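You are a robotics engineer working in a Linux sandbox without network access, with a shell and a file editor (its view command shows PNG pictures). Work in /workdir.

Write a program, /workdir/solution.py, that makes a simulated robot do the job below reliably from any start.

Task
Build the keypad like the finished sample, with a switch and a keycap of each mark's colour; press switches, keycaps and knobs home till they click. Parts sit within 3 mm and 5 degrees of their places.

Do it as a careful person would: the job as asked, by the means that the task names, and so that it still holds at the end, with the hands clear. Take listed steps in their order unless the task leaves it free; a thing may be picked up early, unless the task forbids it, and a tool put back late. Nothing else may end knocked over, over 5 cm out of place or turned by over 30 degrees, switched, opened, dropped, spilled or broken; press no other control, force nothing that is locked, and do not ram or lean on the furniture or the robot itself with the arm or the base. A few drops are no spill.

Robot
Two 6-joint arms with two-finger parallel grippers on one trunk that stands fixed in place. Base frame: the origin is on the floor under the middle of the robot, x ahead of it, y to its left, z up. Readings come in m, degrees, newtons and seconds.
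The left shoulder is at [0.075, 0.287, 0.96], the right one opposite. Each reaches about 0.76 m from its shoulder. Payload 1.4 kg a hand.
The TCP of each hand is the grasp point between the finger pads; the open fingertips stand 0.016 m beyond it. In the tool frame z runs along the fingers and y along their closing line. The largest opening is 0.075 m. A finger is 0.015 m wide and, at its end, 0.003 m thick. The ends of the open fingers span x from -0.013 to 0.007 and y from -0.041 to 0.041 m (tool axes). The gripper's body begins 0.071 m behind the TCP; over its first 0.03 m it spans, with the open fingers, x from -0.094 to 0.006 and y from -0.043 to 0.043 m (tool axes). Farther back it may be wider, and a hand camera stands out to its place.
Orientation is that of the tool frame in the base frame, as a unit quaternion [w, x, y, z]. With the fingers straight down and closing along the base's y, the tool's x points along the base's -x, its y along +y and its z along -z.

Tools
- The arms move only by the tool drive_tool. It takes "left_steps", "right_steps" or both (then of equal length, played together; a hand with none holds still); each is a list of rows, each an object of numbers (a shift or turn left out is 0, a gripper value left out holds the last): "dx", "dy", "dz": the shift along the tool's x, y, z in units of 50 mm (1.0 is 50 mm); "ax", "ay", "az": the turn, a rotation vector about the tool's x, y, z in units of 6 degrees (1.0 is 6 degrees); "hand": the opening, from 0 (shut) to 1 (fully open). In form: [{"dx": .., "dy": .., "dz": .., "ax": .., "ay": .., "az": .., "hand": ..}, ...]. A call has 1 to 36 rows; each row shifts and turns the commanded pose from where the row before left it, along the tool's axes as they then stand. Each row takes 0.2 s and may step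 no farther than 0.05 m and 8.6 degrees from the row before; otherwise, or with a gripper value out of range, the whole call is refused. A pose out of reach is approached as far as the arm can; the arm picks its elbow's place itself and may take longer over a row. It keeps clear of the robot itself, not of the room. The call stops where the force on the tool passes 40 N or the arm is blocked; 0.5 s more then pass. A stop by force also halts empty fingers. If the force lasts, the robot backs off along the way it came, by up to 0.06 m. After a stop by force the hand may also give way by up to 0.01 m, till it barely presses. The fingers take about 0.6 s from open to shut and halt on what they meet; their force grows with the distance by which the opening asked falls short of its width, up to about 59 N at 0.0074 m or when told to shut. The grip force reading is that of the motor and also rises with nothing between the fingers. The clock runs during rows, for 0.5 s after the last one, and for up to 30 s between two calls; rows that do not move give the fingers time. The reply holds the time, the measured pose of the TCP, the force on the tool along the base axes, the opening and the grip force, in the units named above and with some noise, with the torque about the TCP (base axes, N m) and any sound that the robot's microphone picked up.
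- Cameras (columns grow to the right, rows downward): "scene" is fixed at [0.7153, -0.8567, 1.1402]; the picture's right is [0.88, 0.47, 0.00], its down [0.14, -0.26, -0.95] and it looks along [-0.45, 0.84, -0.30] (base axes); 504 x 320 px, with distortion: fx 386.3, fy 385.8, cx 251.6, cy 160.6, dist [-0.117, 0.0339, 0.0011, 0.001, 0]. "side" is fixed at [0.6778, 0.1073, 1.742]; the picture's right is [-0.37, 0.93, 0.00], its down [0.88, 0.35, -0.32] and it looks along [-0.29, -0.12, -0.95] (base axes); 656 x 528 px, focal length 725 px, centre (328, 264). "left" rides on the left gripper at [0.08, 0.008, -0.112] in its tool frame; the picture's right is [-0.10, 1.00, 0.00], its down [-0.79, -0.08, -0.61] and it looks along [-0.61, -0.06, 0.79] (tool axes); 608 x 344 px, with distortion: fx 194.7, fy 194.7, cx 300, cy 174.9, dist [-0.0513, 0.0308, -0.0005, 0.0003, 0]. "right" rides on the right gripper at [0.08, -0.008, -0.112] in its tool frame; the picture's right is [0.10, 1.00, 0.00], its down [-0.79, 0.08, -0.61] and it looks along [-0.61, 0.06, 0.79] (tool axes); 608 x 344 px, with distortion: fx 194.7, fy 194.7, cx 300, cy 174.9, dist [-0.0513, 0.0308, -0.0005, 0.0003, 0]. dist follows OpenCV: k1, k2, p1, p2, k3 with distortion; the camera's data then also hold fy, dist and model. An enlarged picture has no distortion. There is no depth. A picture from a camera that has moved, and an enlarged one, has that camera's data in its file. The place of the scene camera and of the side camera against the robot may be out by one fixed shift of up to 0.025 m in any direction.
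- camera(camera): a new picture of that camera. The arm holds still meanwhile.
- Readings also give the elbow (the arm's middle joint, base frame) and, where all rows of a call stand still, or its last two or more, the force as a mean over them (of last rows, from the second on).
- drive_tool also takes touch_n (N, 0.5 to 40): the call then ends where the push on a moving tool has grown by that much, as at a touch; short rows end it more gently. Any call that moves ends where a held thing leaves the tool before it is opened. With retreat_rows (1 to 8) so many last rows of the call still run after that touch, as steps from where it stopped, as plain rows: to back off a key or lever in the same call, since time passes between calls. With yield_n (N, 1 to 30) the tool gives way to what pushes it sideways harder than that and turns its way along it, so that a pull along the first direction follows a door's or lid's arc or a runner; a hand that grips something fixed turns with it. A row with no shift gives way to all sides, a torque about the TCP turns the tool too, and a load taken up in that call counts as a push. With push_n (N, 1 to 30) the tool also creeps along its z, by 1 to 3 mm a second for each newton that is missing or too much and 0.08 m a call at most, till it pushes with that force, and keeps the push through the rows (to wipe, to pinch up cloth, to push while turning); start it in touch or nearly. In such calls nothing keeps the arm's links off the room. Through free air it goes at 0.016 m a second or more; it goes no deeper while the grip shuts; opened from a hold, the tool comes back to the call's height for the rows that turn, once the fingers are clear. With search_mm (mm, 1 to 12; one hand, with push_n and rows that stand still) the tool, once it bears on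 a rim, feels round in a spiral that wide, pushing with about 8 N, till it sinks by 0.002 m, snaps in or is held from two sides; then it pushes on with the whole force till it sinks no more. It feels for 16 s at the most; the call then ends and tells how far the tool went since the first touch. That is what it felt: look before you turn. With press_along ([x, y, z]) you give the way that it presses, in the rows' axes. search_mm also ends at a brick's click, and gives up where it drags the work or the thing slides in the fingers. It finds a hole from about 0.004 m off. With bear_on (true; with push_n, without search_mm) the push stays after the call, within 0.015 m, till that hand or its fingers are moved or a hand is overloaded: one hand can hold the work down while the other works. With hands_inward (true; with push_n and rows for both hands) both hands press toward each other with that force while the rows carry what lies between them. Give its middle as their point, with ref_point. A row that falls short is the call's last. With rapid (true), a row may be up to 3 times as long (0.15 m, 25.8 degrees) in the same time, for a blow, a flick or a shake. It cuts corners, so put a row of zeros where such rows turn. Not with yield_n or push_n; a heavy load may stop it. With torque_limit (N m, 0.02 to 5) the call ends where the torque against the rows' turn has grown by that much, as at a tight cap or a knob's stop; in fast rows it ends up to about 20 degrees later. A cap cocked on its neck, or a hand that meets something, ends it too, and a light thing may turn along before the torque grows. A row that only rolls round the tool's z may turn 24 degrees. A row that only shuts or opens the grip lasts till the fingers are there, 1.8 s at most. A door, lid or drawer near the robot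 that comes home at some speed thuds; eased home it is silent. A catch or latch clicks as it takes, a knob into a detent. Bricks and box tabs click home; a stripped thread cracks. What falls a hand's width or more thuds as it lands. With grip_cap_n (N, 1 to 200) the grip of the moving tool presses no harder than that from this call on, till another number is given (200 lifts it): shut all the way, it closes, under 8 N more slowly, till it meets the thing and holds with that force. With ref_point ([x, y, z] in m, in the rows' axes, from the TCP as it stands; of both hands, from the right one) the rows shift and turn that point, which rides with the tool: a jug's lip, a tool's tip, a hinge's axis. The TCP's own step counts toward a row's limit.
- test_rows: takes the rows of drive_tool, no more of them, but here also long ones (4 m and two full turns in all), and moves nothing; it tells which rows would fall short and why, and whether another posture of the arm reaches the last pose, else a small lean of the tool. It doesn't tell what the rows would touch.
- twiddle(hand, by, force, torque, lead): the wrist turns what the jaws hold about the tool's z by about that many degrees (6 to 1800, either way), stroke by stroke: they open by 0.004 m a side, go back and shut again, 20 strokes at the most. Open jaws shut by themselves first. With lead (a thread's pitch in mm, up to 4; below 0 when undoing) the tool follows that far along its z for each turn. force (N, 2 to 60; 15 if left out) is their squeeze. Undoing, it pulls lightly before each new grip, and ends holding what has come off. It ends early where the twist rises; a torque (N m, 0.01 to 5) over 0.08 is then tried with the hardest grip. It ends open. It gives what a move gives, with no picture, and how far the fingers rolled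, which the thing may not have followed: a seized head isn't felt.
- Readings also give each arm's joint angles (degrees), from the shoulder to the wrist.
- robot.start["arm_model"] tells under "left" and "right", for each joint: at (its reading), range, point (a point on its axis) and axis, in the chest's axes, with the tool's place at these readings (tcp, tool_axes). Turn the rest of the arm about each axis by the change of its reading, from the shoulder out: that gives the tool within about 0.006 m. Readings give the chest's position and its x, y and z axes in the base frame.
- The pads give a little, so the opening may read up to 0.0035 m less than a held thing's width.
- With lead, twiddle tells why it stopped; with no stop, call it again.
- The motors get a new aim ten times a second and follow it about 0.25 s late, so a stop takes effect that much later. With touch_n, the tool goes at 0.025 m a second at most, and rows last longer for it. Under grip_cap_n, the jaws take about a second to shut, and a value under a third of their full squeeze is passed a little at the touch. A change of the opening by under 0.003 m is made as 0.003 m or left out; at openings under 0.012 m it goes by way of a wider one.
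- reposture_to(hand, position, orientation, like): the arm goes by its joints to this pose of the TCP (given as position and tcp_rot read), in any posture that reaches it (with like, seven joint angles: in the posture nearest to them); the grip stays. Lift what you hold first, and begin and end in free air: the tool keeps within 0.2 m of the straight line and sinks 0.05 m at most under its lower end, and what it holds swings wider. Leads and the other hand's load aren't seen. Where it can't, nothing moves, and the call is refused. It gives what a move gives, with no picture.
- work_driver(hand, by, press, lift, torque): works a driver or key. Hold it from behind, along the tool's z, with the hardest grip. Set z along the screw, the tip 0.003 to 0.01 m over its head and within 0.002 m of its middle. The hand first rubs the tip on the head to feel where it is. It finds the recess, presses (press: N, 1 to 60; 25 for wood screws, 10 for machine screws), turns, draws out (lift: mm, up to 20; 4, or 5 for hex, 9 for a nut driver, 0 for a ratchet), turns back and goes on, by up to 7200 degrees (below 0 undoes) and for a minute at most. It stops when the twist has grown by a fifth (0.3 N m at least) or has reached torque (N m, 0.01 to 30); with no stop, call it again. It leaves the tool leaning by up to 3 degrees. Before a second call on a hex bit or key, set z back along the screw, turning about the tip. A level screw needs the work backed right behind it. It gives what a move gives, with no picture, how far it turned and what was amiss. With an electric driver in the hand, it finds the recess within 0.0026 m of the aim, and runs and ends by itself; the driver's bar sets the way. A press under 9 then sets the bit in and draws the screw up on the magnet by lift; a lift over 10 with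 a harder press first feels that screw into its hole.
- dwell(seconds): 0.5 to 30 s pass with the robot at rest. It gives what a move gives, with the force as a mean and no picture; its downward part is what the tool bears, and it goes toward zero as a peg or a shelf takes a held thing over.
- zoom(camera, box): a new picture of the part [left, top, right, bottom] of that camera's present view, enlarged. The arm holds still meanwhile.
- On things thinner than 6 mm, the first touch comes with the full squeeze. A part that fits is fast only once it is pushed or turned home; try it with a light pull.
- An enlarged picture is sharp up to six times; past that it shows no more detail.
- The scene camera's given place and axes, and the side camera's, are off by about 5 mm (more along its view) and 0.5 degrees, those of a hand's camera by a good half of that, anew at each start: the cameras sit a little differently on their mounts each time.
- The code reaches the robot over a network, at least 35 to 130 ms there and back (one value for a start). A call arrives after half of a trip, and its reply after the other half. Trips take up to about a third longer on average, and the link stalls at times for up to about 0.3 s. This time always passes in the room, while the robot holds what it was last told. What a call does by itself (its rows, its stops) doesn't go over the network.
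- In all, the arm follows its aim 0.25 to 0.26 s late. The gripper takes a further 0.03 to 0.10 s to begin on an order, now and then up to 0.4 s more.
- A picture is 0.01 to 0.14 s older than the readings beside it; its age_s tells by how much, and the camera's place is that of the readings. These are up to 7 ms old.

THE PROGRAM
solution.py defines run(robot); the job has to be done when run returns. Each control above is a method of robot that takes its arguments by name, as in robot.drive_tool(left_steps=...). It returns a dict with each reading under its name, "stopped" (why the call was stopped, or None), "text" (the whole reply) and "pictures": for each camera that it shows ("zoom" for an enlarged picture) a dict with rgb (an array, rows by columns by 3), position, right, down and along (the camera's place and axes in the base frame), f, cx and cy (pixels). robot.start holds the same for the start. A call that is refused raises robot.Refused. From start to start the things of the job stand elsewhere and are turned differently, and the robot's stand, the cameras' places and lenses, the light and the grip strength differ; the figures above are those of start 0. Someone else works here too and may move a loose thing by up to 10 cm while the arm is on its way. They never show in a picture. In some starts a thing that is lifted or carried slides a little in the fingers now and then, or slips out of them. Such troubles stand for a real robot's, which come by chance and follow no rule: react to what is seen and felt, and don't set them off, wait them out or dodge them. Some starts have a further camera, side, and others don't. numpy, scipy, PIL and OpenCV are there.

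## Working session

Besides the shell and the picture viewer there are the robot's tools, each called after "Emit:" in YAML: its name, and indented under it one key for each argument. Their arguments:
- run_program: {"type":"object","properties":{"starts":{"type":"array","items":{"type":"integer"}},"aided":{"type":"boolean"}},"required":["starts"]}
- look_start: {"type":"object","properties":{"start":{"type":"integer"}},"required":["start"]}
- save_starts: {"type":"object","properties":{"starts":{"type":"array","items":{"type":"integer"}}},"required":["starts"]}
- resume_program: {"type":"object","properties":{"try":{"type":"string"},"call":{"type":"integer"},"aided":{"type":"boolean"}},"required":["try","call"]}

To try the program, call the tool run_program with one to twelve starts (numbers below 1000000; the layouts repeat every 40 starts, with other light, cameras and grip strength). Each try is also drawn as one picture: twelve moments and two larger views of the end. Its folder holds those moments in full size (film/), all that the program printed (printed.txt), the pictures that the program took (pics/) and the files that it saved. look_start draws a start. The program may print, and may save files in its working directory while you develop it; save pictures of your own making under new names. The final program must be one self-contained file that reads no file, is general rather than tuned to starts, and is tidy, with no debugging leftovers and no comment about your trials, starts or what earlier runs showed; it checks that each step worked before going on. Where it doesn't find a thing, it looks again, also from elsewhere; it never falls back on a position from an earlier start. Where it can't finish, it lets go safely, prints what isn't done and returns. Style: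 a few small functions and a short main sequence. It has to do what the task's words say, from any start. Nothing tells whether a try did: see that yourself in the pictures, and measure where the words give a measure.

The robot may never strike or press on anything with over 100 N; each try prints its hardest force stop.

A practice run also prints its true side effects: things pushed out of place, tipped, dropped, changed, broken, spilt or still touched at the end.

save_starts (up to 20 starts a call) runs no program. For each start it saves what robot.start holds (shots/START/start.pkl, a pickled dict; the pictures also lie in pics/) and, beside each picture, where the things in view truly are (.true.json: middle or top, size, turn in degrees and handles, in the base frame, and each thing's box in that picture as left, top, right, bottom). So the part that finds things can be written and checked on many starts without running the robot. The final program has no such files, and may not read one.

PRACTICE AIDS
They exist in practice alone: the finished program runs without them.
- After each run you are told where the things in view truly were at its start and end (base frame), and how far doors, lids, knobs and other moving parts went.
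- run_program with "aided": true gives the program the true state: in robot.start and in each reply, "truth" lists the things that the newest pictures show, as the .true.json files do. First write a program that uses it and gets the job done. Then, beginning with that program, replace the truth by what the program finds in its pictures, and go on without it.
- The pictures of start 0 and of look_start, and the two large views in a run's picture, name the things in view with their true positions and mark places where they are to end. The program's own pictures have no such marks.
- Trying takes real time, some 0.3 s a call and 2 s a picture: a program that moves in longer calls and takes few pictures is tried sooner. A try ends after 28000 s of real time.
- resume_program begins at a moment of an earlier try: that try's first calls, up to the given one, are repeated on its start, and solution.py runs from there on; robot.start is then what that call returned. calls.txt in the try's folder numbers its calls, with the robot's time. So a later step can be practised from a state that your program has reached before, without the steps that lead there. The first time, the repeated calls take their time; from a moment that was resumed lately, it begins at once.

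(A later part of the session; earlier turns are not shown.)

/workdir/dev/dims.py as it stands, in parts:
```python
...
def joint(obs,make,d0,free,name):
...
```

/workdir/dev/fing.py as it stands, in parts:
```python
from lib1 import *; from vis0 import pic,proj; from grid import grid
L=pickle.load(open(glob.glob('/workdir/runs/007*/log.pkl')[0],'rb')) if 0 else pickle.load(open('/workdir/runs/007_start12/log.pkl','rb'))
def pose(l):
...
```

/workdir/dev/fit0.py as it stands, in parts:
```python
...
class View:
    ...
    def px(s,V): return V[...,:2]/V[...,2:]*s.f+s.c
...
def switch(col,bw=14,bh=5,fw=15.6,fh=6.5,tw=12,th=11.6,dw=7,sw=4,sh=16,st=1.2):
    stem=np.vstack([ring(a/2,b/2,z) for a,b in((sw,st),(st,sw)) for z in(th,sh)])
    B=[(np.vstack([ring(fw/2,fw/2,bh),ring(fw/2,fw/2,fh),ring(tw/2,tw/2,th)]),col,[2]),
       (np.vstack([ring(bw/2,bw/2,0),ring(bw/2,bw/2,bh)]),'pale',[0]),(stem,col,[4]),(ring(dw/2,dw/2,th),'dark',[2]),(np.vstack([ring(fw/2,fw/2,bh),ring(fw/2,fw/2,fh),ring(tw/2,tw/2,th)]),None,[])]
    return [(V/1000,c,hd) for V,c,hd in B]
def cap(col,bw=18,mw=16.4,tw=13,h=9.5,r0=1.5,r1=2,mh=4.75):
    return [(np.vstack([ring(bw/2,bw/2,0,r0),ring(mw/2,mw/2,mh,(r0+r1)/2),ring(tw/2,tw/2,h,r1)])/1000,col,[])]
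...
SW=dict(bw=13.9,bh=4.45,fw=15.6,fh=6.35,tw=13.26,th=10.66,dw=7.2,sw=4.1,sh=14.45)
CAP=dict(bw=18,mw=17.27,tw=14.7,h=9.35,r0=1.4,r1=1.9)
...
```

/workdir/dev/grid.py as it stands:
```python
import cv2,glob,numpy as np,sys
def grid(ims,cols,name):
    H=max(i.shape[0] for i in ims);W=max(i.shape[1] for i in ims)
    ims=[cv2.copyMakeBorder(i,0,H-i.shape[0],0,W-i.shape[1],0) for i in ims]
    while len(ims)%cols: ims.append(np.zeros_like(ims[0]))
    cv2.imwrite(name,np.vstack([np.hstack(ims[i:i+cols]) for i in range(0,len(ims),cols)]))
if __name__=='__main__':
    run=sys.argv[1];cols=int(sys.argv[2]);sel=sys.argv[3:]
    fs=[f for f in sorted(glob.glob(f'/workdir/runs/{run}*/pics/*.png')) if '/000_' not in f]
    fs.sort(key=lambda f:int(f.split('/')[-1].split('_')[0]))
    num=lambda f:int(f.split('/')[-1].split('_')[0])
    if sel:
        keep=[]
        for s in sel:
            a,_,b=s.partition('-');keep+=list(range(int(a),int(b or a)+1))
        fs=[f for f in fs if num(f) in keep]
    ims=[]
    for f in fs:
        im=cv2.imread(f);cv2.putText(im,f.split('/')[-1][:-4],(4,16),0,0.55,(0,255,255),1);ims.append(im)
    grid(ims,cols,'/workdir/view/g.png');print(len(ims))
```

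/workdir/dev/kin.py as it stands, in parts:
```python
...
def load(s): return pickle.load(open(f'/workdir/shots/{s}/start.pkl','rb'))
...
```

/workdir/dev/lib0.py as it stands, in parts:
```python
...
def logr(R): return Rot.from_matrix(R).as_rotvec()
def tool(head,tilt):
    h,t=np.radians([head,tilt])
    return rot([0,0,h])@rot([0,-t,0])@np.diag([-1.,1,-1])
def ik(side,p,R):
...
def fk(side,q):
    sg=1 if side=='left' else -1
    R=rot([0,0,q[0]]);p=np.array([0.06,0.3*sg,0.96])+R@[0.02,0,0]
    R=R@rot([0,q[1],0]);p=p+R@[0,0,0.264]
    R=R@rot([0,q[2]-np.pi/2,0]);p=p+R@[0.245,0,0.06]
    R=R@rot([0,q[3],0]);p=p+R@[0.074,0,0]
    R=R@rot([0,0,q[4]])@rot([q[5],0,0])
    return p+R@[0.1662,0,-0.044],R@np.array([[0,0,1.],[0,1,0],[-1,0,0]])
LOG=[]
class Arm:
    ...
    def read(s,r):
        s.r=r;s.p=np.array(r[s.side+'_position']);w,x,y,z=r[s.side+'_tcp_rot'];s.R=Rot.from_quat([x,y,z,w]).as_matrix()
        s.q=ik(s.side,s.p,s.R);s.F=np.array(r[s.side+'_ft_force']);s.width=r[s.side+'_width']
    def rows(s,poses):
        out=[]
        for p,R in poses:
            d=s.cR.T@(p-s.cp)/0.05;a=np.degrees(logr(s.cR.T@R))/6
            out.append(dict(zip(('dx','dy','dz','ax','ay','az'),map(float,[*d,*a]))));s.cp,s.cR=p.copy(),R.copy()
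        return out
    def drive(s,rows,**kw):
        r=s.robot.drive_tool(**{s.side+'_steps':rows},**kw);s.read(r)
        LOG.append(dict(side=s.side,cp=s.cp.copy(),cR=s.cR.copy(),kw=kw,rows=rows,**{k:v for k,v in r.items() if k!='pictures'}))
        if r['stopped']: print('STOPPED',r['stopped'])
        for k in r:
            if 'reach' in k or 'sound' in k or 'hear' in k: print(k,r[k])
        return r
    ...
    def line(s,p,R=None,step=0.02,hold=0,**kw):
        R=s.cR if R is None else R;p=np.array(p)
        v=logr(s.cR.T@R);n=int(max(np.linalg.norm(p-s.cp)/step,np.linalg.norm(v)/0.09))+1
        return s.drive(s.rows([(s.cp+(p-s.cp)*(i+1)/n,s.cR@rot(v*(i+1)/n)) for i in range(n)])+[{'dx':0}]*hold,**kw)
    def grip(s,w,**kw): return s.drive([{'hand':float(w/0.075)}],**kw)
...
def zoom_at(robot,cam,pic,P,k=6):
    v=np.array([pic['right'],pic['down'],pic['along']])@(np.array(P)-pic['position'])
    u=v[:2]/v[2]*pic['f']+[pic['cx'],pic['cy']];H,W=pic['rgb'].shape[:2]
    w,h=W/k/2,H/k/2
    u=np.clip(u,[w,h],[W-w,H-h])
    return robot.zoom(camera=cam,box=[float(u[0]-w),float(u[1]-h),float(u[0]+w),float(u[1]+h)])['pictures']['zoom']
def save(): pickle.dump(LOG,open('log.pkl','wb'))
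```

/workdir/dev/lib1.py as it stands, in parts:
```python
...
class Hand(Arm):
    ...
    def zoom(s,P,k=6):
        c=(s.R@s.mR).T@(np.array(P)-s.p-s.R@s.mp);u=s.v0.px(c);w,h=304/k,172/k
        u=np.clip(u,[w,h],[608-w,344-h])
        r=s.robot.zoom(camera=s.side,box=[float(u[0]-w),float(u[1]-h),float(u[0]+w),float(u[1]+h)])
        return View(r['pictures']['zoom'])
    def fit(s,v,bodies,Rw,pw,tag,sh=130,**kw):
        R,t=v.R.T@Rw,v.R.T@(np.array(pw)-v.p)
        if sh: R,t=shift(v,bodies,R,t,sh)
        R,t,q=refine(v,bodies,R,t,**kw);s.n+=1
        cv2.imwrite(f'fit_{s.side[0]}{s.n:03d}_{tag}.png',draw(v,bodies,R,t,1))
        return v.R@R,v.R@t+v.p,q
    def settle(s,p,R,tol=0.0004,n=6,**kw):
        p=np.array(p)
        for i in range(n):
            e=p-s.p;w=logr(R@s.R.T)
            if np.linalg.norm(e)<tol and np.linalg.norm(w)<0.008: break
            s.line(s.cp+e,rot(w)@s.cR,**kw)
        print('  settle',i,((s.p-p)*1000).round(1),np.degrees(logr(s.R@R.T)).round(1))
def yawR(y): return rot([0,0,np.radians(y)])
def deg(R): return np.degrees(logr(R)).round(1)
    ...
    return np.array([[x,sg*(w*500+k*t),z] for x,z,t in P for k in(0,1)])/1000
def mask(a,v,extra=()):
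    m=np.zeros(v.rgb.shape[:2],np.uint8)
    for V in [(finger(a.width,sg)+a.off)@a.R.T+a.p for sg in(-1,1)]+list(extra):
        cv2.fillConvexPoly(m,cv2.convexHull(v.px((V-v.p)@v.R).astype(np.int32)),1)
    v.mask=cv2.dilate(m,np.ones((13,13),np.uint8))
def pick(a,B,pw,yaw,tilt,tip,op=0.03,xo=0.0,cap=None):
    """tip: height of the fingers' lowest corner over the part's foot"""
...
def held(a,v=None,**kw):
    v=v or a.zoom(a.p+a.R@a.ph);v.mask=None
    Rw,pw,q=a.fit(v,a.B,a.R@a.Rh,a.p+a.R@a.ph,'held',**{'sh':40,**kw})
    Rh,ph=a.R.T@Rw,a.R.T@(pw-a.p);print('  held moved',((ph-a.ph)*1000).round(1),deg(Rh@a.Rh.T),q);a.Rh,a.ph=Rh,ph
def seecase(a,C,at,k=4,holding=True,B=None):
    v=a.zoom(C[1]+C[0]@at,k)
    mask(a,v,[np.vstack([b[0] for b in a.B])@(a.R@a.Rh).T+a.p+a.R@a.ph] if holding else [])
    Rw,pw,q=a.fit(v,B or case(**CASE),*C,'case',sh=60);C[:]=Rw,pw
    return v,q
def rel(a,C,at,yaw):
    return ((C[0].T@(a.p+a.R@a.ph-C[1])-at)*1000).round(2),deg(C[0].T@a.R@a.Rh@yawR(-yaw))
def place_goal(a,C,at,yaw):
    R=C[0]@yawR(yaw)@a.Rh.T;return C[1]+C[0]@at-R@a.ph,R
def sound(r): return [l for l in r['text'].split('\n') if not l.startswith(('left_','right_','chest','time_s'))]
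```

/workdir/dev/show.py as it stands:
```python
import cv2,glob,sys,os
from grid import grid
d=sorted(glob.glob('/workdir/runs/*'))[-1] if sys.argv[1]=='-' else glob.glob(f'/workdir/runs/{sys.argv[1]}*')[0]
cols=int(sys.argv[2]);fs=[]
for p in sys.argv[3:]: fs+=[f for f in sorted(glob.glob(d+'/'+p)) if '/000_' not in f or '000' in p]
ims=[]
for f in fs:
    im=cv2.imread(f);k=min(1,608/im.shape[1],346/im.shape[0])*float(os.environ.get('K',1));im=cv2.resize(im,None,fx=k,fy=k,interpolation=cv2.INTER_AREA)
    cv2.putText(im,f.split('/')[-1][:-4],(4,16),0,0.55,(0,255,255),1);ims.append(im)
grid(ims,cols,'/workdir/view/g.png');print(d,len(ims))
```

```bash
cd /workdir/dev; d=$(ls -d ../runs/* | tail -1); head -40 $d/printed.txt; ls $d | tr '\n' ' '; ls $d/pics/*png | tail -8
```

```text
  settle 1 [ 0.  -0.7  0.1] [-0.3 -0.3  0. ]
part [-0.8 -1.2  5.1] [0.3967 0.2675 0.752 ] (230, 0.94)
  settle 4 [-0.5 -0.8 -0.2] [-0.1  0.1 -0. ]
part [-0.8 -1.2  5. ] [0.3966 0.2665 0.7522] (239, 0.93)
  settle 5 [ 0.1 -0.7 -1.3] [-0.1 -0.4 -0.2]
grip 0.0143 50.8
  held moved [ 0.8 -0.6 -0.1] [-0.3  0.3 -0.1] (243, 0.75)
held [0.3 0.5 0.4] [ 3.3  3.4 18.8]
  settle 5 [-1.9  0.9 -2.8] [ 0.1  0.1 -0.2]
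0.02 [ -0.5  -2.1 -88.8] [0.5235 0.068  0.7553] (1157, 0.98) (array([-2.27, -5.  , 11.78]), array([-1.2,  1.7, -1.4]))
  settle 5 [ 0.8 -0.6  0.5] [-0.3 -0.3 -0.2]
0.008 [ -0.5  -2.1 -88.8] [0.5234 0.0686 0.7548] (1166, 0.97) (array([1.43, 0.87, 9.01]), array([ 0.3, -0.3, -0.2]))
  settle 5 [-0.6  0.7 -0.7] [ 0.3  0.3 -0. ]
0.003 [ -0.5  -2.  -88.7] [0.5236 0.0695 0.7547] (1097, 0.98) (array([ 0.01, -0.86,  2.32]), array([-0.3,  0.2, -0. ]))
  settle 5 [ 1.1 -0.2  1.1] [ 0.  -0.3 -0.3]
0.003 [ -0.5  -2.1 -88.7] [0.5234 0.0694 0.7547] (1150, 0.98) (array([0.24, 1.44, 4.16]), array([ 0.3,  0.1, -0.3]))
  held moved [ 0.9  0.6 -0.9] [-1.4  0.9 -0.7] (155, 0.63)
  held moved [-1.2 -0.4  0.5] [ 0.6 -1.   0.1] (155, 0.7)
0 (array([-0.98, -0.17,  1.97]), array([0.2, 0.7, 0.6])) [ 0.5 -0.6  2.6] [1.31, -1.28, 1.19] ["left joints allow a turn about the tool's z of: [150.0, -90.0]"]
  held moved [ 0.4  0.1 -0. ] [-0.2  0.4  0.1] (154, 0.65)
1 (array([-1.  , -0.36,  1.34]), array([-0.2,  0.8,  0.5])) [ 0.7 -0.8  3.7] [-1.76, 1.05, 1.48] ["left joints allow a turn about the tool's z of: [150.0, -90.0]"]
  held moved [-1.  -0.1  1.7] [ 0.4 -1.5 -0.2] (152, 0.63)
2 (array([-0.63,  1.93, -0.99]), array([1.3, 0.4, 0.6])) [ 1.2 -0.7  4.5] [0.22, -0.8, 1.55] ["left joints allow a turn about the tool's z of: [150.0, -90.0]"]
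  held moved [-0.3 -0.2  0.4] [ 0.6 -0.  -0.1] (153, 0.5)
3 (array([-0.51,  2.24, -1.37]), array([ 1.3, -0.3,  0.4])) [ 1.  -0.8  6.2] [-1.85, 0.81, 2.12] ["left joints allow a turn about the tool's z of: [150.0, -90.0]"]
  held moved [ 0.6  0.2 -0.9] [-0.3  0.4  0.2] (153, 0.54)
4 (array([-0.59,  1.33, -0.94]), array([1. , 0.1, 0.4])) [ 1.  -1.1  7.8] [-2.53, 0.97, 2.78] ["left joints allow a turn about the tool's z of: [150.0, -90.0]"]
  held moved [ 0.5 -0.  -0.6] [-0.6  1.   0.1] (130, 0.68)
5 (array([-0.41,  0.08, -1.31]), array([-0. ,  0.6,  0.3])) [ 0.7 -1.   9.1] [-1.32, 0.6, 2.95] ["left joints allow a turn about the tool's z of: [150.0, -90.0]"]
 err mm [-1.5  0.6 -4.8] dq [-0.02  0.52  0.06 -0.02 -0.04  0.18] q [-28.7  51.5  69.7  38.1   9.7 -27.6] F [ 1.6 -0.6 -1.1] w 0.0 t 56.4
lies [-0.0003  0.0006 -0.0034] [0.3 0.7 0.7] (119, 0.87)
  settle 5 [1.1 0.8 0.5] [-0.2 -0.2  0.1]
0 [ 0.6   1.44 17.04] [-0.2  1.4 -1.4] [3.07, -1.61, 0.15] ["left joints allow a turn about the tool's z of: [150.0, -90.0]"]
1 [ 1.24  2.09 16.62] [0.4 0.8 0.2] [1.5, -1.53, 0.9] ["left joints allow a turn about the tool's z of: [150.0, -90.0]"]
2 [ 0.92  2.18 15.92] [0.5 1.1 1.5] [1.38, -0.94, 0.81] ["left joints allow a turn about the tool's z of: [150.0, -90.0]"]
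3 [ 0.85  1.97 13.73] [0.3 1.1 1.3] [0.16, 0.1, 0.7] ["left joints allow a turn about the tool's z of: [150.0, -90.0]"]
4 [ 1.3   2.69 13.61] [1.  0.7 3.2] [-1.79, 1.15, 1.06] ["left joints allow a turn about the tool's z of: [150.0, -90.0]"]
5 [ 1.61  3.07 12.68] [1.4 0.4 4.3] [-0.13, 0.37, 0.47] ["left joints allow a turn about the tool's z of: [150.0, -90.0]"]
6 [ 1.58  3.09 11.59] [1.4 0.4 5.2] [0.68, -0.25, 1.69] ["left joints allow a turn about the tool's z of: [150.0, -90.0]"]
7 [1.63 3.25 9.48] [1.6 0.3 5.1] [0.03, 0.03, 0.94] ["left joints allow a turn about the tool's z of: [150.0, -90.0]"]
calls.txt film film.png fit_l001_part.png fit_l002_part.png fit_l003_held.png fit_l004_case.png fit_l005_case.png fit_l006_case.png fit_l007_case.png fit_l008_held.png fit_l009_case.png fit_l010_held.png fit_l011_case.png fit_l012_held.png fit_l013_case.png fit_l014_held.png fit_l015_case.png fit_l016_held.png fit_l017_case.png fit_l018_held.png fit_l019_case.png fit_l020_held.png fit_l021_case.png fit_l022_sw.png fit_l023_case.png fit_l024_sw.png log.pkl pics printed.txt solution.py ../runs/008_start12/pics/067_zoom.png
../runs/008_start12/pics/069_zoom.png
../runs/008_start12/pics/070_zoom.png
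../runs/008_start12/pics/075_zoom.png
../runs/008_start12/pics/077_zoom.png
../runs/008_start12/pics/112_zoom.png
../runs/008_start12/pics/114_zoom.png
../runs/008_start12/pics/115_zoom.png
```

```bash
cd /workdir/dev; python3 show.py - 3 'fit_l007*' 'fit_l008*' 'fit_l020*' 'pics/070*png' 'pics/075*png' 'fit_l022*' 'pics/112*png' 'fit_l024*' 'pics/115*png'; d=$(ls -d ../runs/* | tail -1); grep -il click $d/*.txt; python3 - <<E
import pickle
L=pickle.load(open('$d/log.pkl','rb'))
print({k for l in L for k in l})
E
```

```text
/workdir/runs/008_start12 9
{'time_s', 'right_ft_force', 'left_position', 'text', 'left_joint angles', 'right_tcp_rot', 'chest axes', 'stopped', 'right_elbow', 'left_width', 'right_torque', 'left_ft_force', 'left_mean force', 'right_width', 'rows', 'cp', 'left_grasp_force', 'side', 'left_tcp_rot', 'left_torque', 'right_mean force', 'right_joint angles', 'right_position', "left joints allow a turn about the tool's z of", 'chest position', 'cR', 'kw', 'right_grasp_force', 'left_elbow'}
```

View /workdir/view/g.png

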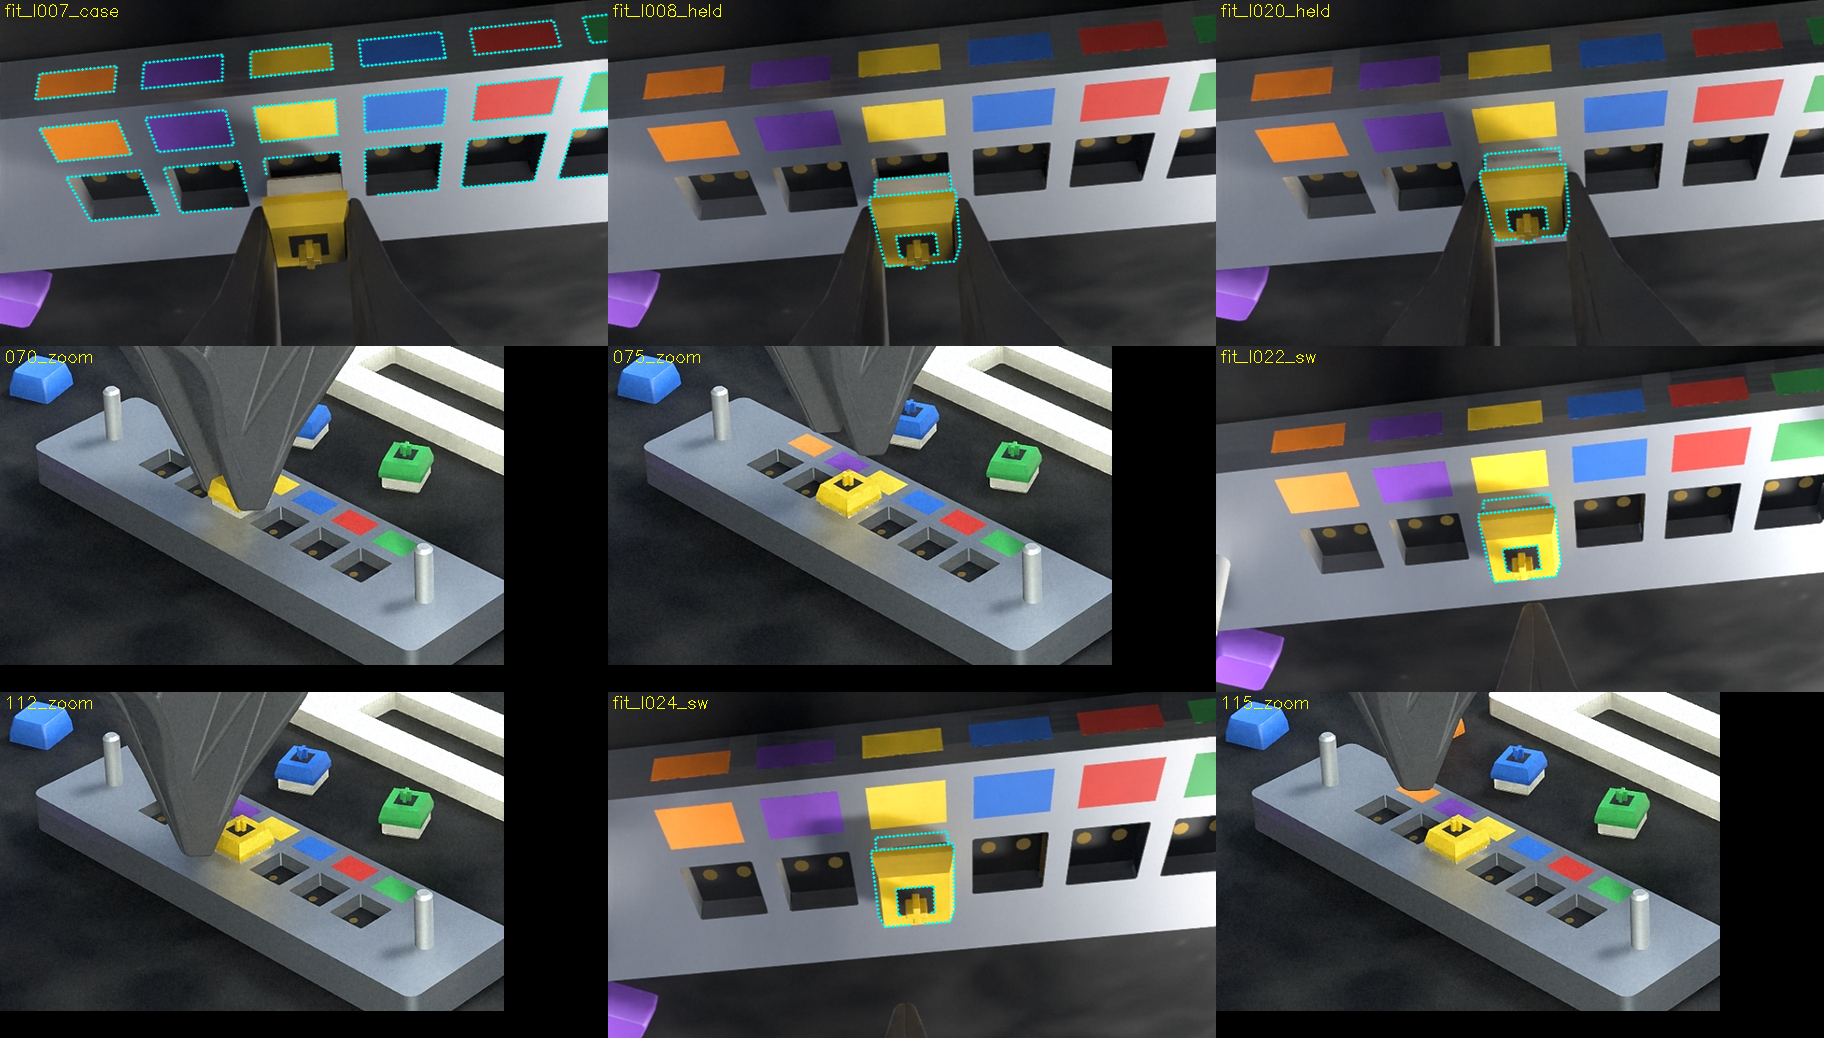

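```bash
cd /workdir/dev; cat > e5.py <<'E'
import sys; sys.path.insert(0,'/workdir/dev')
from lib1 import *
def run(robot):
    a=Hand(robot,'left');rng=np.random.default_rng(1)
    def goq(qs,tag,hold=3):
        a.drive(a.rows([fk('left',q) for q in qs])+[{'dx':0}]*hold);LOG[-1]['tag']=tag
    for p,R in (([0.52,0.07,0.83],tool(0,22)),([0.40,0.1,0.81],tool(-90,10))):
        a.joint(np.array(p),R);q0=ik('left',a.cp,a.cR)
        for j in range(2):
            for sg in(1,-1,-1,1):
                for i in range(6): goq([ik('left',a.cp,a.cR)+sg*np.radians([0.2,0.2,0.2*(1-2*j),0.3,0.3,0.3])],'ramp')
        for i in range(8):
            q=q0+np.radians(rng.normal(0,0.7,6))
            amp=np.radians([0.5,0.9,0.9,0.9,0.8,0.8])
            goq([q+amp*(1-k/8)*(-1)**k for k in range(8) for _ in range(2)]+[q],'dither')
        for i in range(8):
            q=q0+np.radians(rng.normal(0,0.7,6))
            goq([q+np.radians([1,-1,-1,1,1,1])*(1-k/4)*1.5 for k in (0,0,1,2,3,4)],'oneway')
    save()
E
cp e5.py ../solution.py
```

```text
(no output)
```

Emit:
run_program:
  starts: [12]

```text
start 12: the program ran to its end; ended at 254 s after 130 calls; force stops 0; side effects: none; picture: runs/009_start12/film.png
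truly, at the start (base frame, m): keypad case middle [0.52, 0.07, 0.768], turned -90.0 degrees; keypad bezel middle [0.405, 0.07, 0.754], turned -90.0 degrees; green key switch middle [0.455, 0.076, 0.758], turned -64.0 degrees; green keycap middle [0.594, -0.094, 0.755], turned -81.0 degrees; red key switch middle [0.42, 0.402, 0.758], turned -45.0 degrees; red keycap middle [0.569, -0.165, 0.755], turned -166.0 degrees; blue key switch middle [0.458, 0.026, 0.758], turned 21.0 degrees; blue keycap middle [0.499, -0.077, 0.755], turned 17.0 degrees; yellow key switch middle [0.394, 0.266, 0.758], turned -176.0 degrees; yellow keycap middle [0.417, -0.079, 0.755], turned 64.0 degrees; purple key switch middle [0.45, 0.273, 0.758], turned -144.0 degrees; purple keycap middle [0.573, -0.024, 0.755], turned -126.0 degrees; orange key switch middle [0.397, 0.204, 0.758], turned -49.0 degrees; orange keycap middle [0.453, -0.027, 0.755], turned -1.0 degrees; brass knob middle [0.545, -0.075, 0.758], turned -105.0 degrees; brass knob middle [0.413, -0.211, 0.758], turned -152.0 degrees
truly, at the end (base frame, m): keypad case middle [0.52, 0.07, 0.768], turned -90.0 degrees; keypad bezel middle [0.405, 0.07, 0.754], turned -90.0 degrees; green key switch middle [0.455, 0.076, 0.758], turned -64.0 degrees; green keycap middle [0.594, -0.094, 0.755], turned -81.0 degrees; red key switch middle [0.42, 0.402, 0.758], turned -45.0 degrees; red keycap middle [0.569, -0.165, 0.755], turned -166.0 degrees; blue key switch middle [0.458, 0.026, 0.758], turned 21.0 degrees; blue keycap middle [0.499, -0.077, 0.755], turned 17.0 degrees; yellow key switch middle [0.394, 0.266, 0.758], turned -176.0 degrees; yellow keycap middle [0.417, -0.079, 0.755], turned 64.0 degrees; purple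 key switch middle [0.45, 0.273, 0.758], turned -144.0 degrees; purple keycap middle [0.573, -0.024, 0.755], turned -126.0 degrees; orange key switch middle [0.397, 0.204, 0.758], turned -49.0 degrees; orange keycap middle [0.453, -0.027, 0.755], turned -1.0 degrees; brass knob middle [0.545, -0.075, 0.758], turned -105.0 degrees; brass knob middle [0.413, -0.211, 0.758], turned -152.0 degrees
```

```bash
cd /workdir/dev; cat > an1.py <<'E'
from lib0 import *; import glob,sys
from scipy.optimize import least_squares
d=sorted(glob.glob('/workdir/runs/*'))[-1]
L=pickle.load(open(d+'/log.pkl','rb'))
def jac(side,q):
    p,R=fk(side,q);return np.array([np.r_[(fk(side,q+e)[0]-p),logr(fk(side,q+e)[1]@R.T)]/1e-6 for e in np.eye(6)*1e-6]).T
def bestq(l):
    s=l['side'];w,x,y,z=l[s+'_tcp_rot'];R=Rot.from_quat([x,y,z,w]).as_matrix();p=np.array(l[s+'_position'])
    a=np.array(l[s+'_joint angles'])[[0,1,3,4,5,6]];a[4]-=90;a=np.radians(a*([-1,1,1,1,1,-1] if s=='left' else [1,1,1,1,-1,1]))
    J=jac(s,a);p0,R0=fk(s,a);e=np.r_[p-p0,logr(R@R0.T)];W=np.r_[[1/1e-4]*3,[1/0.0015]*3]
    return a+np.linalg.lstsq(np.vstack([J*W[:,None],np.eye(6)/0.0006]),np.r_[e*W,np.zeros(6)],rcond=None)[0]
if __name__=='__main__':
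  import PIL.Image
  X=[];T=[];Q=[];QC=[];tags=[]
  for l in L:
    if 'tag' not in l: continue
    q=bestq(l);qc=ik('left',l['cp'],l['cR']);tau=jac('left',q).T@np.r_[l['left_mean force'],l['left_torque']]
    X.append(np.degrees(q-qc));T.append(tau);Q.append(np.degrees(q));QC.append(np.degrees(qc));tags.append(l['tag'])
    if l['tag']!='ramp': print(l['tag'],X[-1].round(2),((np.array(l['left_position'])-l['cp'])*1000).round(1))
  X,T,Q,QC=map(np.array,(X,T,Q,QC));tags=np.array(tags)
  im=np.full((1200,1800,3),255,np.uint8)
  for j in range(6):
    y0=100+200*j;cv2.line(im,(0,y0),(1800,y0),(0,0,0))
    for s in(-.5,.5): cv2.line(im,(0,int(y0-s*120)),(1800,int(y0-s*120)),(200,200,200))
    for arr,c in((X[:,j]*120,(255,0,0)),(T[:,j]*(40 if j<3 else 200),(0,0,255)),(np.r_[0,np.diff(Q[:,j])]*120,(0,160,0))):
        pts=np.c_[np.arange(len(X))*14+5,y0-np.clip(arr,-99,99)].astype(np.int32);cv2.polylines(im,[pts],False,c,1,cv2.LINE_AA)
        for p in pts: cv2.circle(im,tuple(map(int,p)),2,c,-1)
  cv2.imwrite('/workdir/view/g.png',im)
E
python3 an1.py
```

```text
dither [-0.02  0.16 -0.05  0.03 -0.03 -0.08] [-0.2 -0.1 -1.2]
dither [ 0.05 -0.02  0.47 -0.37  0.15 -0.05] [-0.3  1.1 -1.9]
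dither [ 0.01 -0.19  0.24 -0.06  0.27 -0.17] [-0.2  0.9  0.5]
dither [ 0.1  -0.12 -0.01  0.23 -0.03 -0.08] [-0.2  0.9  0.9]
dither [ 0.07  0.02 -0.17  0.16  0.03  0.08] [0.5 0.6 0.6]
dither [ 0.07 -0.07  0.01  0.14 -0.08  0.17] [-0.3  0.7  0.5]
dither [ 0.1  -0.07  0.56 -0.38  0.22 -0.09] [-0.2  1.7 -2. ]
dither [ 0.06 -0.02 -0.06  0.26  0.06  0.08] [-0.3  1.   0.3]
oneway [ 0.17 -0.37 -0.03  0.2   0.37  0.28] [1.4 2.5 3.3]
oneway [ 0.05 -0.58 -0.07  0.31  0.45  0.25] [1.2 1.6 5.1]
oneway [ 0.08 -0.51  0.18  0.08  0.35  0.25] [0.7 1.8 3.4]
oneway [ 0.12 -0.65  0.19 -0.04  0.42  0.34] [1.6 2.  4.7]
oneway [ 0.12 -0.39 -0.09  0.2   0.42  0.07] [1.5 1.8 3.7]
oneway [ 0.06 -0.64  0.27 -0.09  0.51  0.18] [1.3 1.8 4.2]
oneway [ 0.14 -0.39 -0.43  0.44  0.46  0.31] [2.2 2.  5.2]
oneway [ 0.21 -0.52  0.28 -0.18  0.26 -0.08] [1.7 2.1 3.2]
dither [ 0.13 -0.1   0.03  0.35 -0.1   0.14] [-0.9  1.3  0.5]
dither [ 0.02 -0.01 -0.15  0.36  0.06 -0.1 ] [-0.4  0.6  0.6]
dither [ 0.12 -0.   -0.11  0.36 -0.12  0.13] [-0.4  0.9  0.4]
dither [ 0.11  0.05 -0.15  0.26  0.06 -0.02] [0.3 0.9 0.2]
dither [ 0.17 -0.   -0.06  0.33 -0.05  0.13] [-0.3  1.4  0.2]
dither [ 0.06  0.11 -0.38  0.43 -0.09  0.16] [0.4 0.1 0.8]
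dither [ 0.11  0.05 -0.17  0.23 -0.04  0.22] [0.5 0.6 0.3]
dither [ 0.03  0.04 -0.54  0.6  -0.12 -0.01] [ 0.5 -0.5  1.8]
oneway [ 0.25 -0.3  -0.25  0.34  0.23  0.25] [2.1 1.5 3. ]
oneway [ 0.1  -0.36 -0.18  0.26  0.23  0.11] [1.6 0.7 3.2]
oneway [ 0.26 -0.3  -0.07  0.29  0.31  0.2 ] [1.4 2.4 2.4]
oneway [ 0.31 -0.35 -0.3   0.37  0.28  0.2 ] [2.7 1.9 3.5]
oneway [ 0.12 -0.34 -0.13  0.27  0.26  0.12] [1.4 1.  2.7]
oneway [ 0.2  -0.37 -0.08  0.19  0.3   0.2 ] [1.8 1.6 2.8]
oneway [ 0.28 -0.39 -0.35  0.43  0.11  0.13] [2.4 1.2 4. ]
oneway [ 0.28 -0.31 -0.5   0.51  0.27  0.08] [2.9 1.4 4. ]
```

View /workdir/view/g.png

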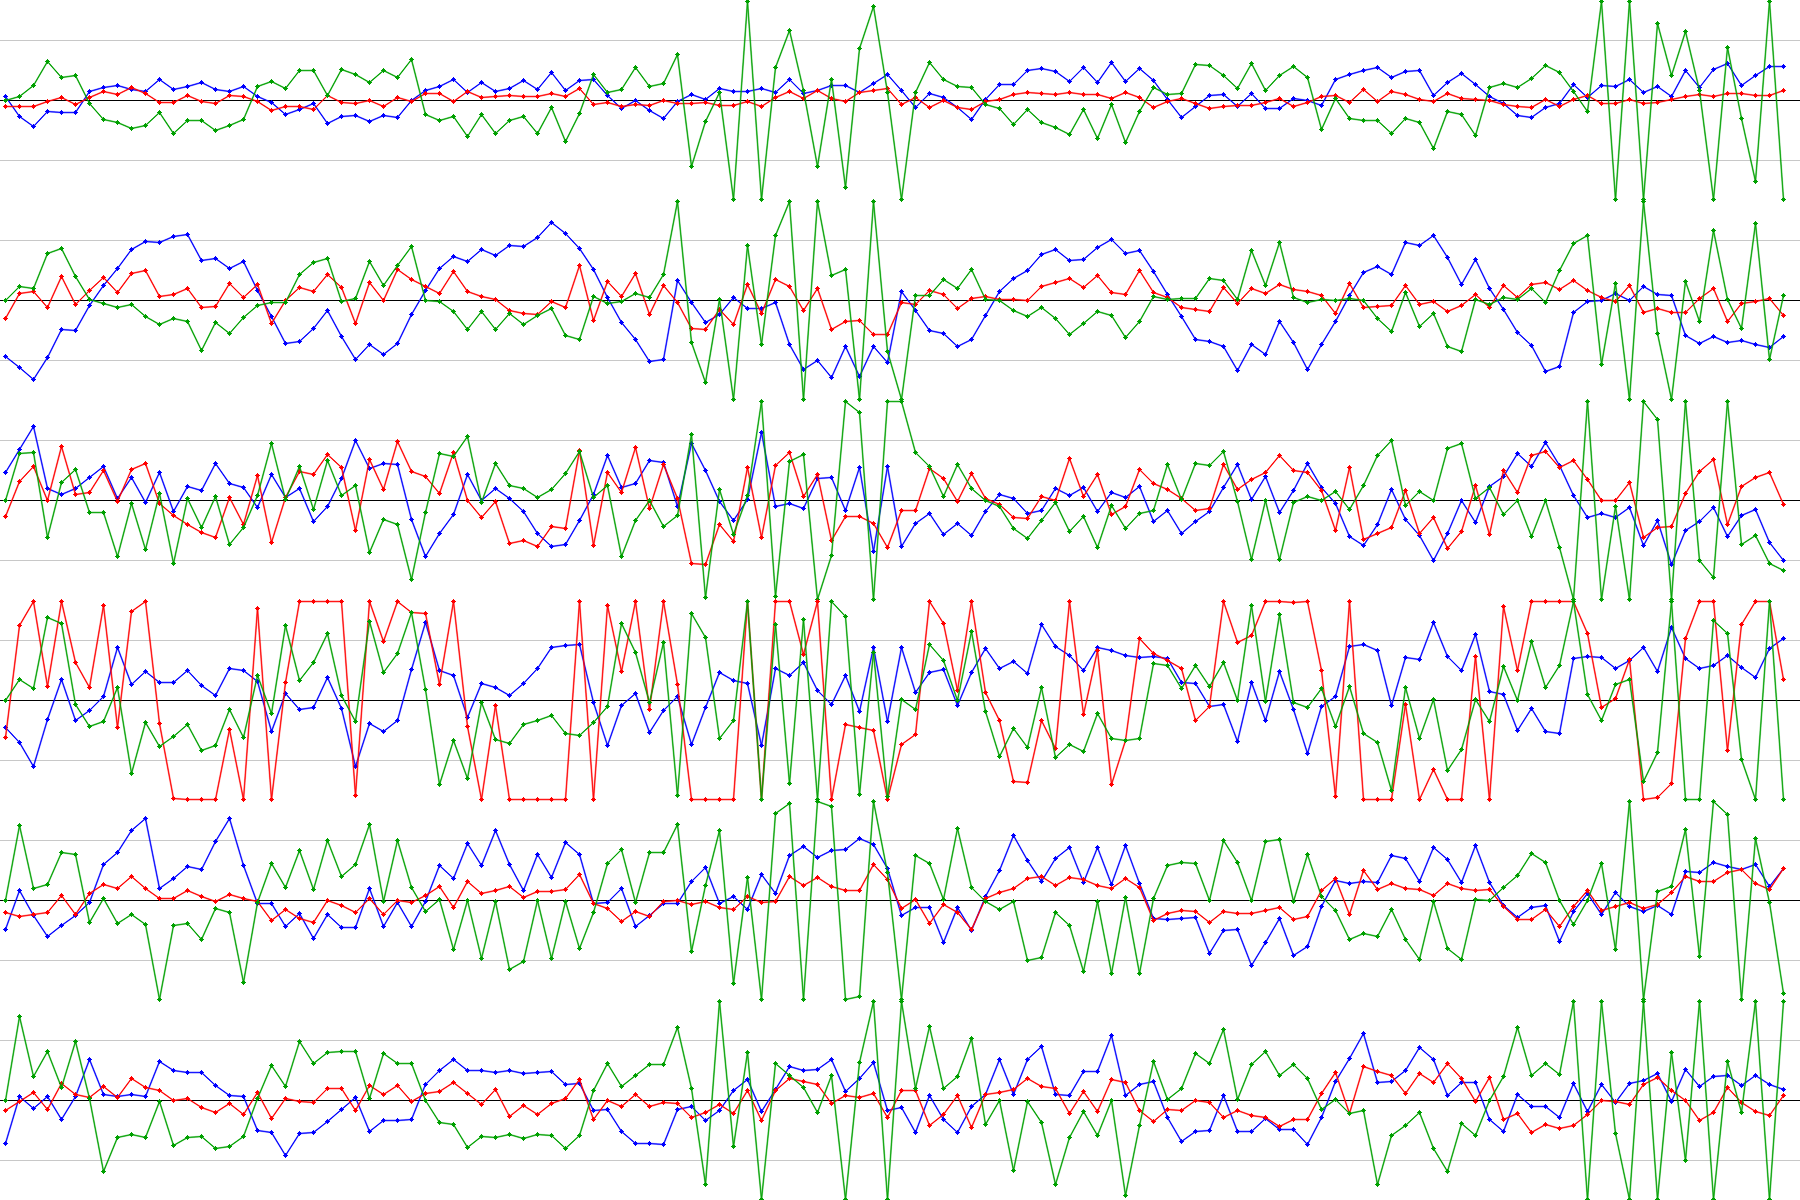

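```bash
cd /workdir/dev; cat > fing2.py <<'E'
from lib1 import *; from vis0 import pic,proj; from grid import grid
L=pickle.load(open('/workdir/runs/007_start12/log.pkl','rb'))
print([(i,l['left_width']) for i,l in enumerate(L[:16])])
def pose(l):
    w,x,y,z=l['left_tcp_rot'];return Rot.from_quat([x,y,z,w]).as_matrix(),np.array(l['left_position'])
p0=pic('007','000_left');st=pickle.load(open('/workdir/shots/12/start.pkl','rb'));R0,t0=pose(st);v0=View(p0)
mR=R0.T@v0.R;mp=R0.T@(v0.p-t0);print(mp,mR)
ims=[]
for n,w in((14,L[7]['left_width']),(17,L[9]['left_width']),(25,0.0299)):
    v=View(pic('007',n))
    for sg in(-1,1):
        Z,Y=np.meshgrid(np.arange(-14,22,0.05),np.arange(-4,12,0.05),indexing='ij')
        P=np.stack([Z*0+7,sg*(Y+w*500)+3.5,Z],-1)/1000
        u=v.px((P-mp)@mR).astype(np.float32);im=cv2.remap(v.rgb,u[...,0],u[...,1],cv2.INTER_CUBIC)[:,:,::-1]
        im=(255*(im/255.)**0.55).astype(np.uint8)
        for z in range(-10,25,5): cv2.line(im,(0,(z+14)*20),(999,(z+14)*20),(0,200,200),1);cv2.putText(im,str(z),(2,(z+14)*20-2),0,0.5,(0,255,255))
        for x in range(0,12,5): cv2.line(im,((x+4)*20,0),((x+4)*20,899),(0,200,200),1);cv2.putText(im,str(x),((x+4)*20+2,715),0,0.5,(0,255,255))
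        ims.append(im)
grid(ims,6,'/workdir/view/g.png')
E
python3 fing2.py
```

```text
[(0, 0.0749), (1, 0.0749), (2, 0.0), (3, 0.0), (4, 0.02), (5, 0.02), (6, 0.02), (7, 0.0161), (8, 0.0161), (9, 0.0499), (10, 0.0299), (11, 0.0299), (12, 0.0299), (13, 0.0299), (14, 0.0299), (15, 0.0299)]
[ 0.0795  0.0077 -0.1109] [[-0.0969 -0.7861 -0.6104]
 [ 0.9953 -0.0777 -0.058 ]
 [-0.0019 -0.6132  0.79  ]]
```

View /workdir/view/g.png

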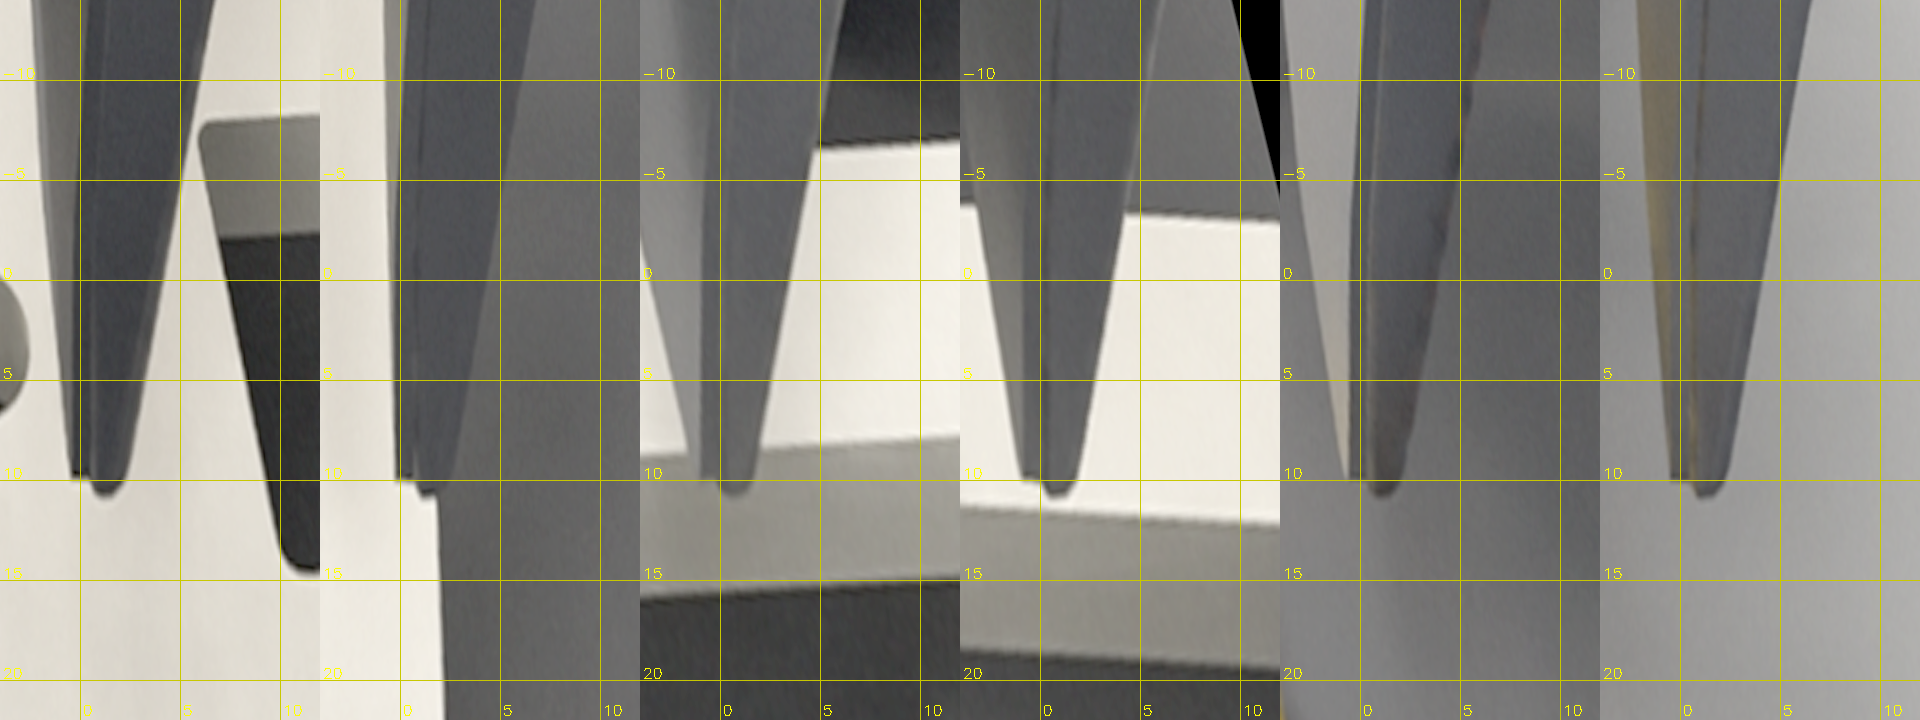

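```bash
cd /workdir/dev; python3 - <<'E'
s=open('lib1.py').read()
s=s.replace("if not l.startswith(('left_','right_','chest','time_s'))","if not l.startswith(('left_','right_','chest','time_s')) and 'joints allow' not in l")
s=s.replace("def mask(a,v,extra=()):","def mask(a,v,extra=(),k=13):").replace("np.ones((13,13)","np.ones((k,k)")
s=s.replace("v=v or a.zoom(a.p+a.R@a.ph);v.mask=None","v=v or a.zoom(a.p+a.R@a.ph);v.mask=None")
s+='''
def push(a,n,rows=10,**kw):
    r=a.drive([{'dx':0}]*rows,push_n=n,press_along=[float(x) for x in a.cR.T@[0,0,-1]],**kw)
    print('push',n,a.p,((a.p-a.cp)*1000).round(1),r.get(a.side+'_mean force'),sound(r))
'''
open('lib1.py','w').write(s)
E
cat > e6.py <<'E'
import sys; sys.path.insert(0,'/workdir/dev')
from lib1 import *
up=np.array([0,0,1.])
def approach(a,C,at,yaw,hs=(0.02,0.006,0.002)):
    a.line(a.cp+[0,0,0.02])
    a.joint(*place_goal(a,C,at+0.04*up,yaw))
    for h in hs:
        a.settle(*place_goal(a,C,at+h*up,yaw),tol=0.001 if h>0.005 else 0.0005,hold=2)
        v,q=seecase(a,C,at);print(h,rel(a,C,at,yaw))
def run(robot):
    a=Hand(robot,'left');P=robot.start['pictures'];a.off=np.array([-0.0029,0.0035,-0.0003])
    pick(a,switch('orange',**SW),[0.397,0.204,0.75],41,25,0.0055)
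    C=[yawR(-90),np.array([0.52,0.07,0.75])];at=np.array([2.5*0.01905,0,0.014])
    approach(a,C,at,90)
    for i in range(16):
        a.line(a.cp-[0,0,0.003 if i<4 else 0.005],hold=2);v,q=seecase(a,C,at)
        print(i,*rel(a,C,at,90),((a.p-a.cp)*1000).round(1),a.r.get('left_mean force'),sound(a.r))
        if any('click' in l for l in sound(a.r)): break
    held(a,v,sh=0)
    zoom_at(robot,'scene',P['scene'],[0.52,0.03,0.77],6)
    a.line(a.p+[0,0,-0.002],step=0.01);a.grip(0.019);a.line(a.cp+[0,0,0.03])
    zoom_at(robot,'scene',P['scene'],[0.52,0.03,0.77],6)
    v,q=seecase(a,C,at,holding=False);Rw,pw,q=a.fit(v,a.B,C[0]@yawR(90),C[1]+C[0]@(at-0.004*up),'sw',sh=0);print('lies',C[0].T@(pw-C[1])-at,deg(C[0].T@Rw@yawR(-90)),q)
    a.line(a.cp+[0,0,0.03])
    pick(a,cap('orange',**CAP),[0.453,-0.027,0.75],-1,28,0.002)
    at=at+up*0.0062
    approach(a,C,at,90,(0.02,0.01,0.007))
    zoom_at(robot,'scene',P['scene'],[0.52,0.03,0.77],6)
    for i in range(16):
        a.line(a.cp-[0,0,0.003 if i<5 else 0.005],hold=2);v,q=seecase(a,C,at)
        print(i,*rel(a,C,at,90),((a.p-a.cp)*1000).round(1),a.r.get('left_mean force'),sound(a.r))
        if any('click' in l for l in sound(a.r)): break
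    held(a,v,sh=0)
    zoom_at(robot,'scene',P['scene'],[0.52,0.03,0.77],6)
    a.line(a.p+[0,0,-0.002],step=0.01);a.grip(0.022);a.line(a.cp+[0,0,0.03])
    zoom_at(robot,'scene',P['scene'],[0.52,0.03,0.77],6)
    v,q=seecase(a,C,at,holding=False);Rw,pw,q=a.fit(v,a.B,C[0]@yawR(90),C[1]+C[0]@(at),'cap',sh=20);print('lies',C[0].T@(pw-C[1])-at,deg(C[0].T@Rw@yawR(-90)),q)
    save()
E
cp e6.py ../solution.py
```

```text
(no output)
```

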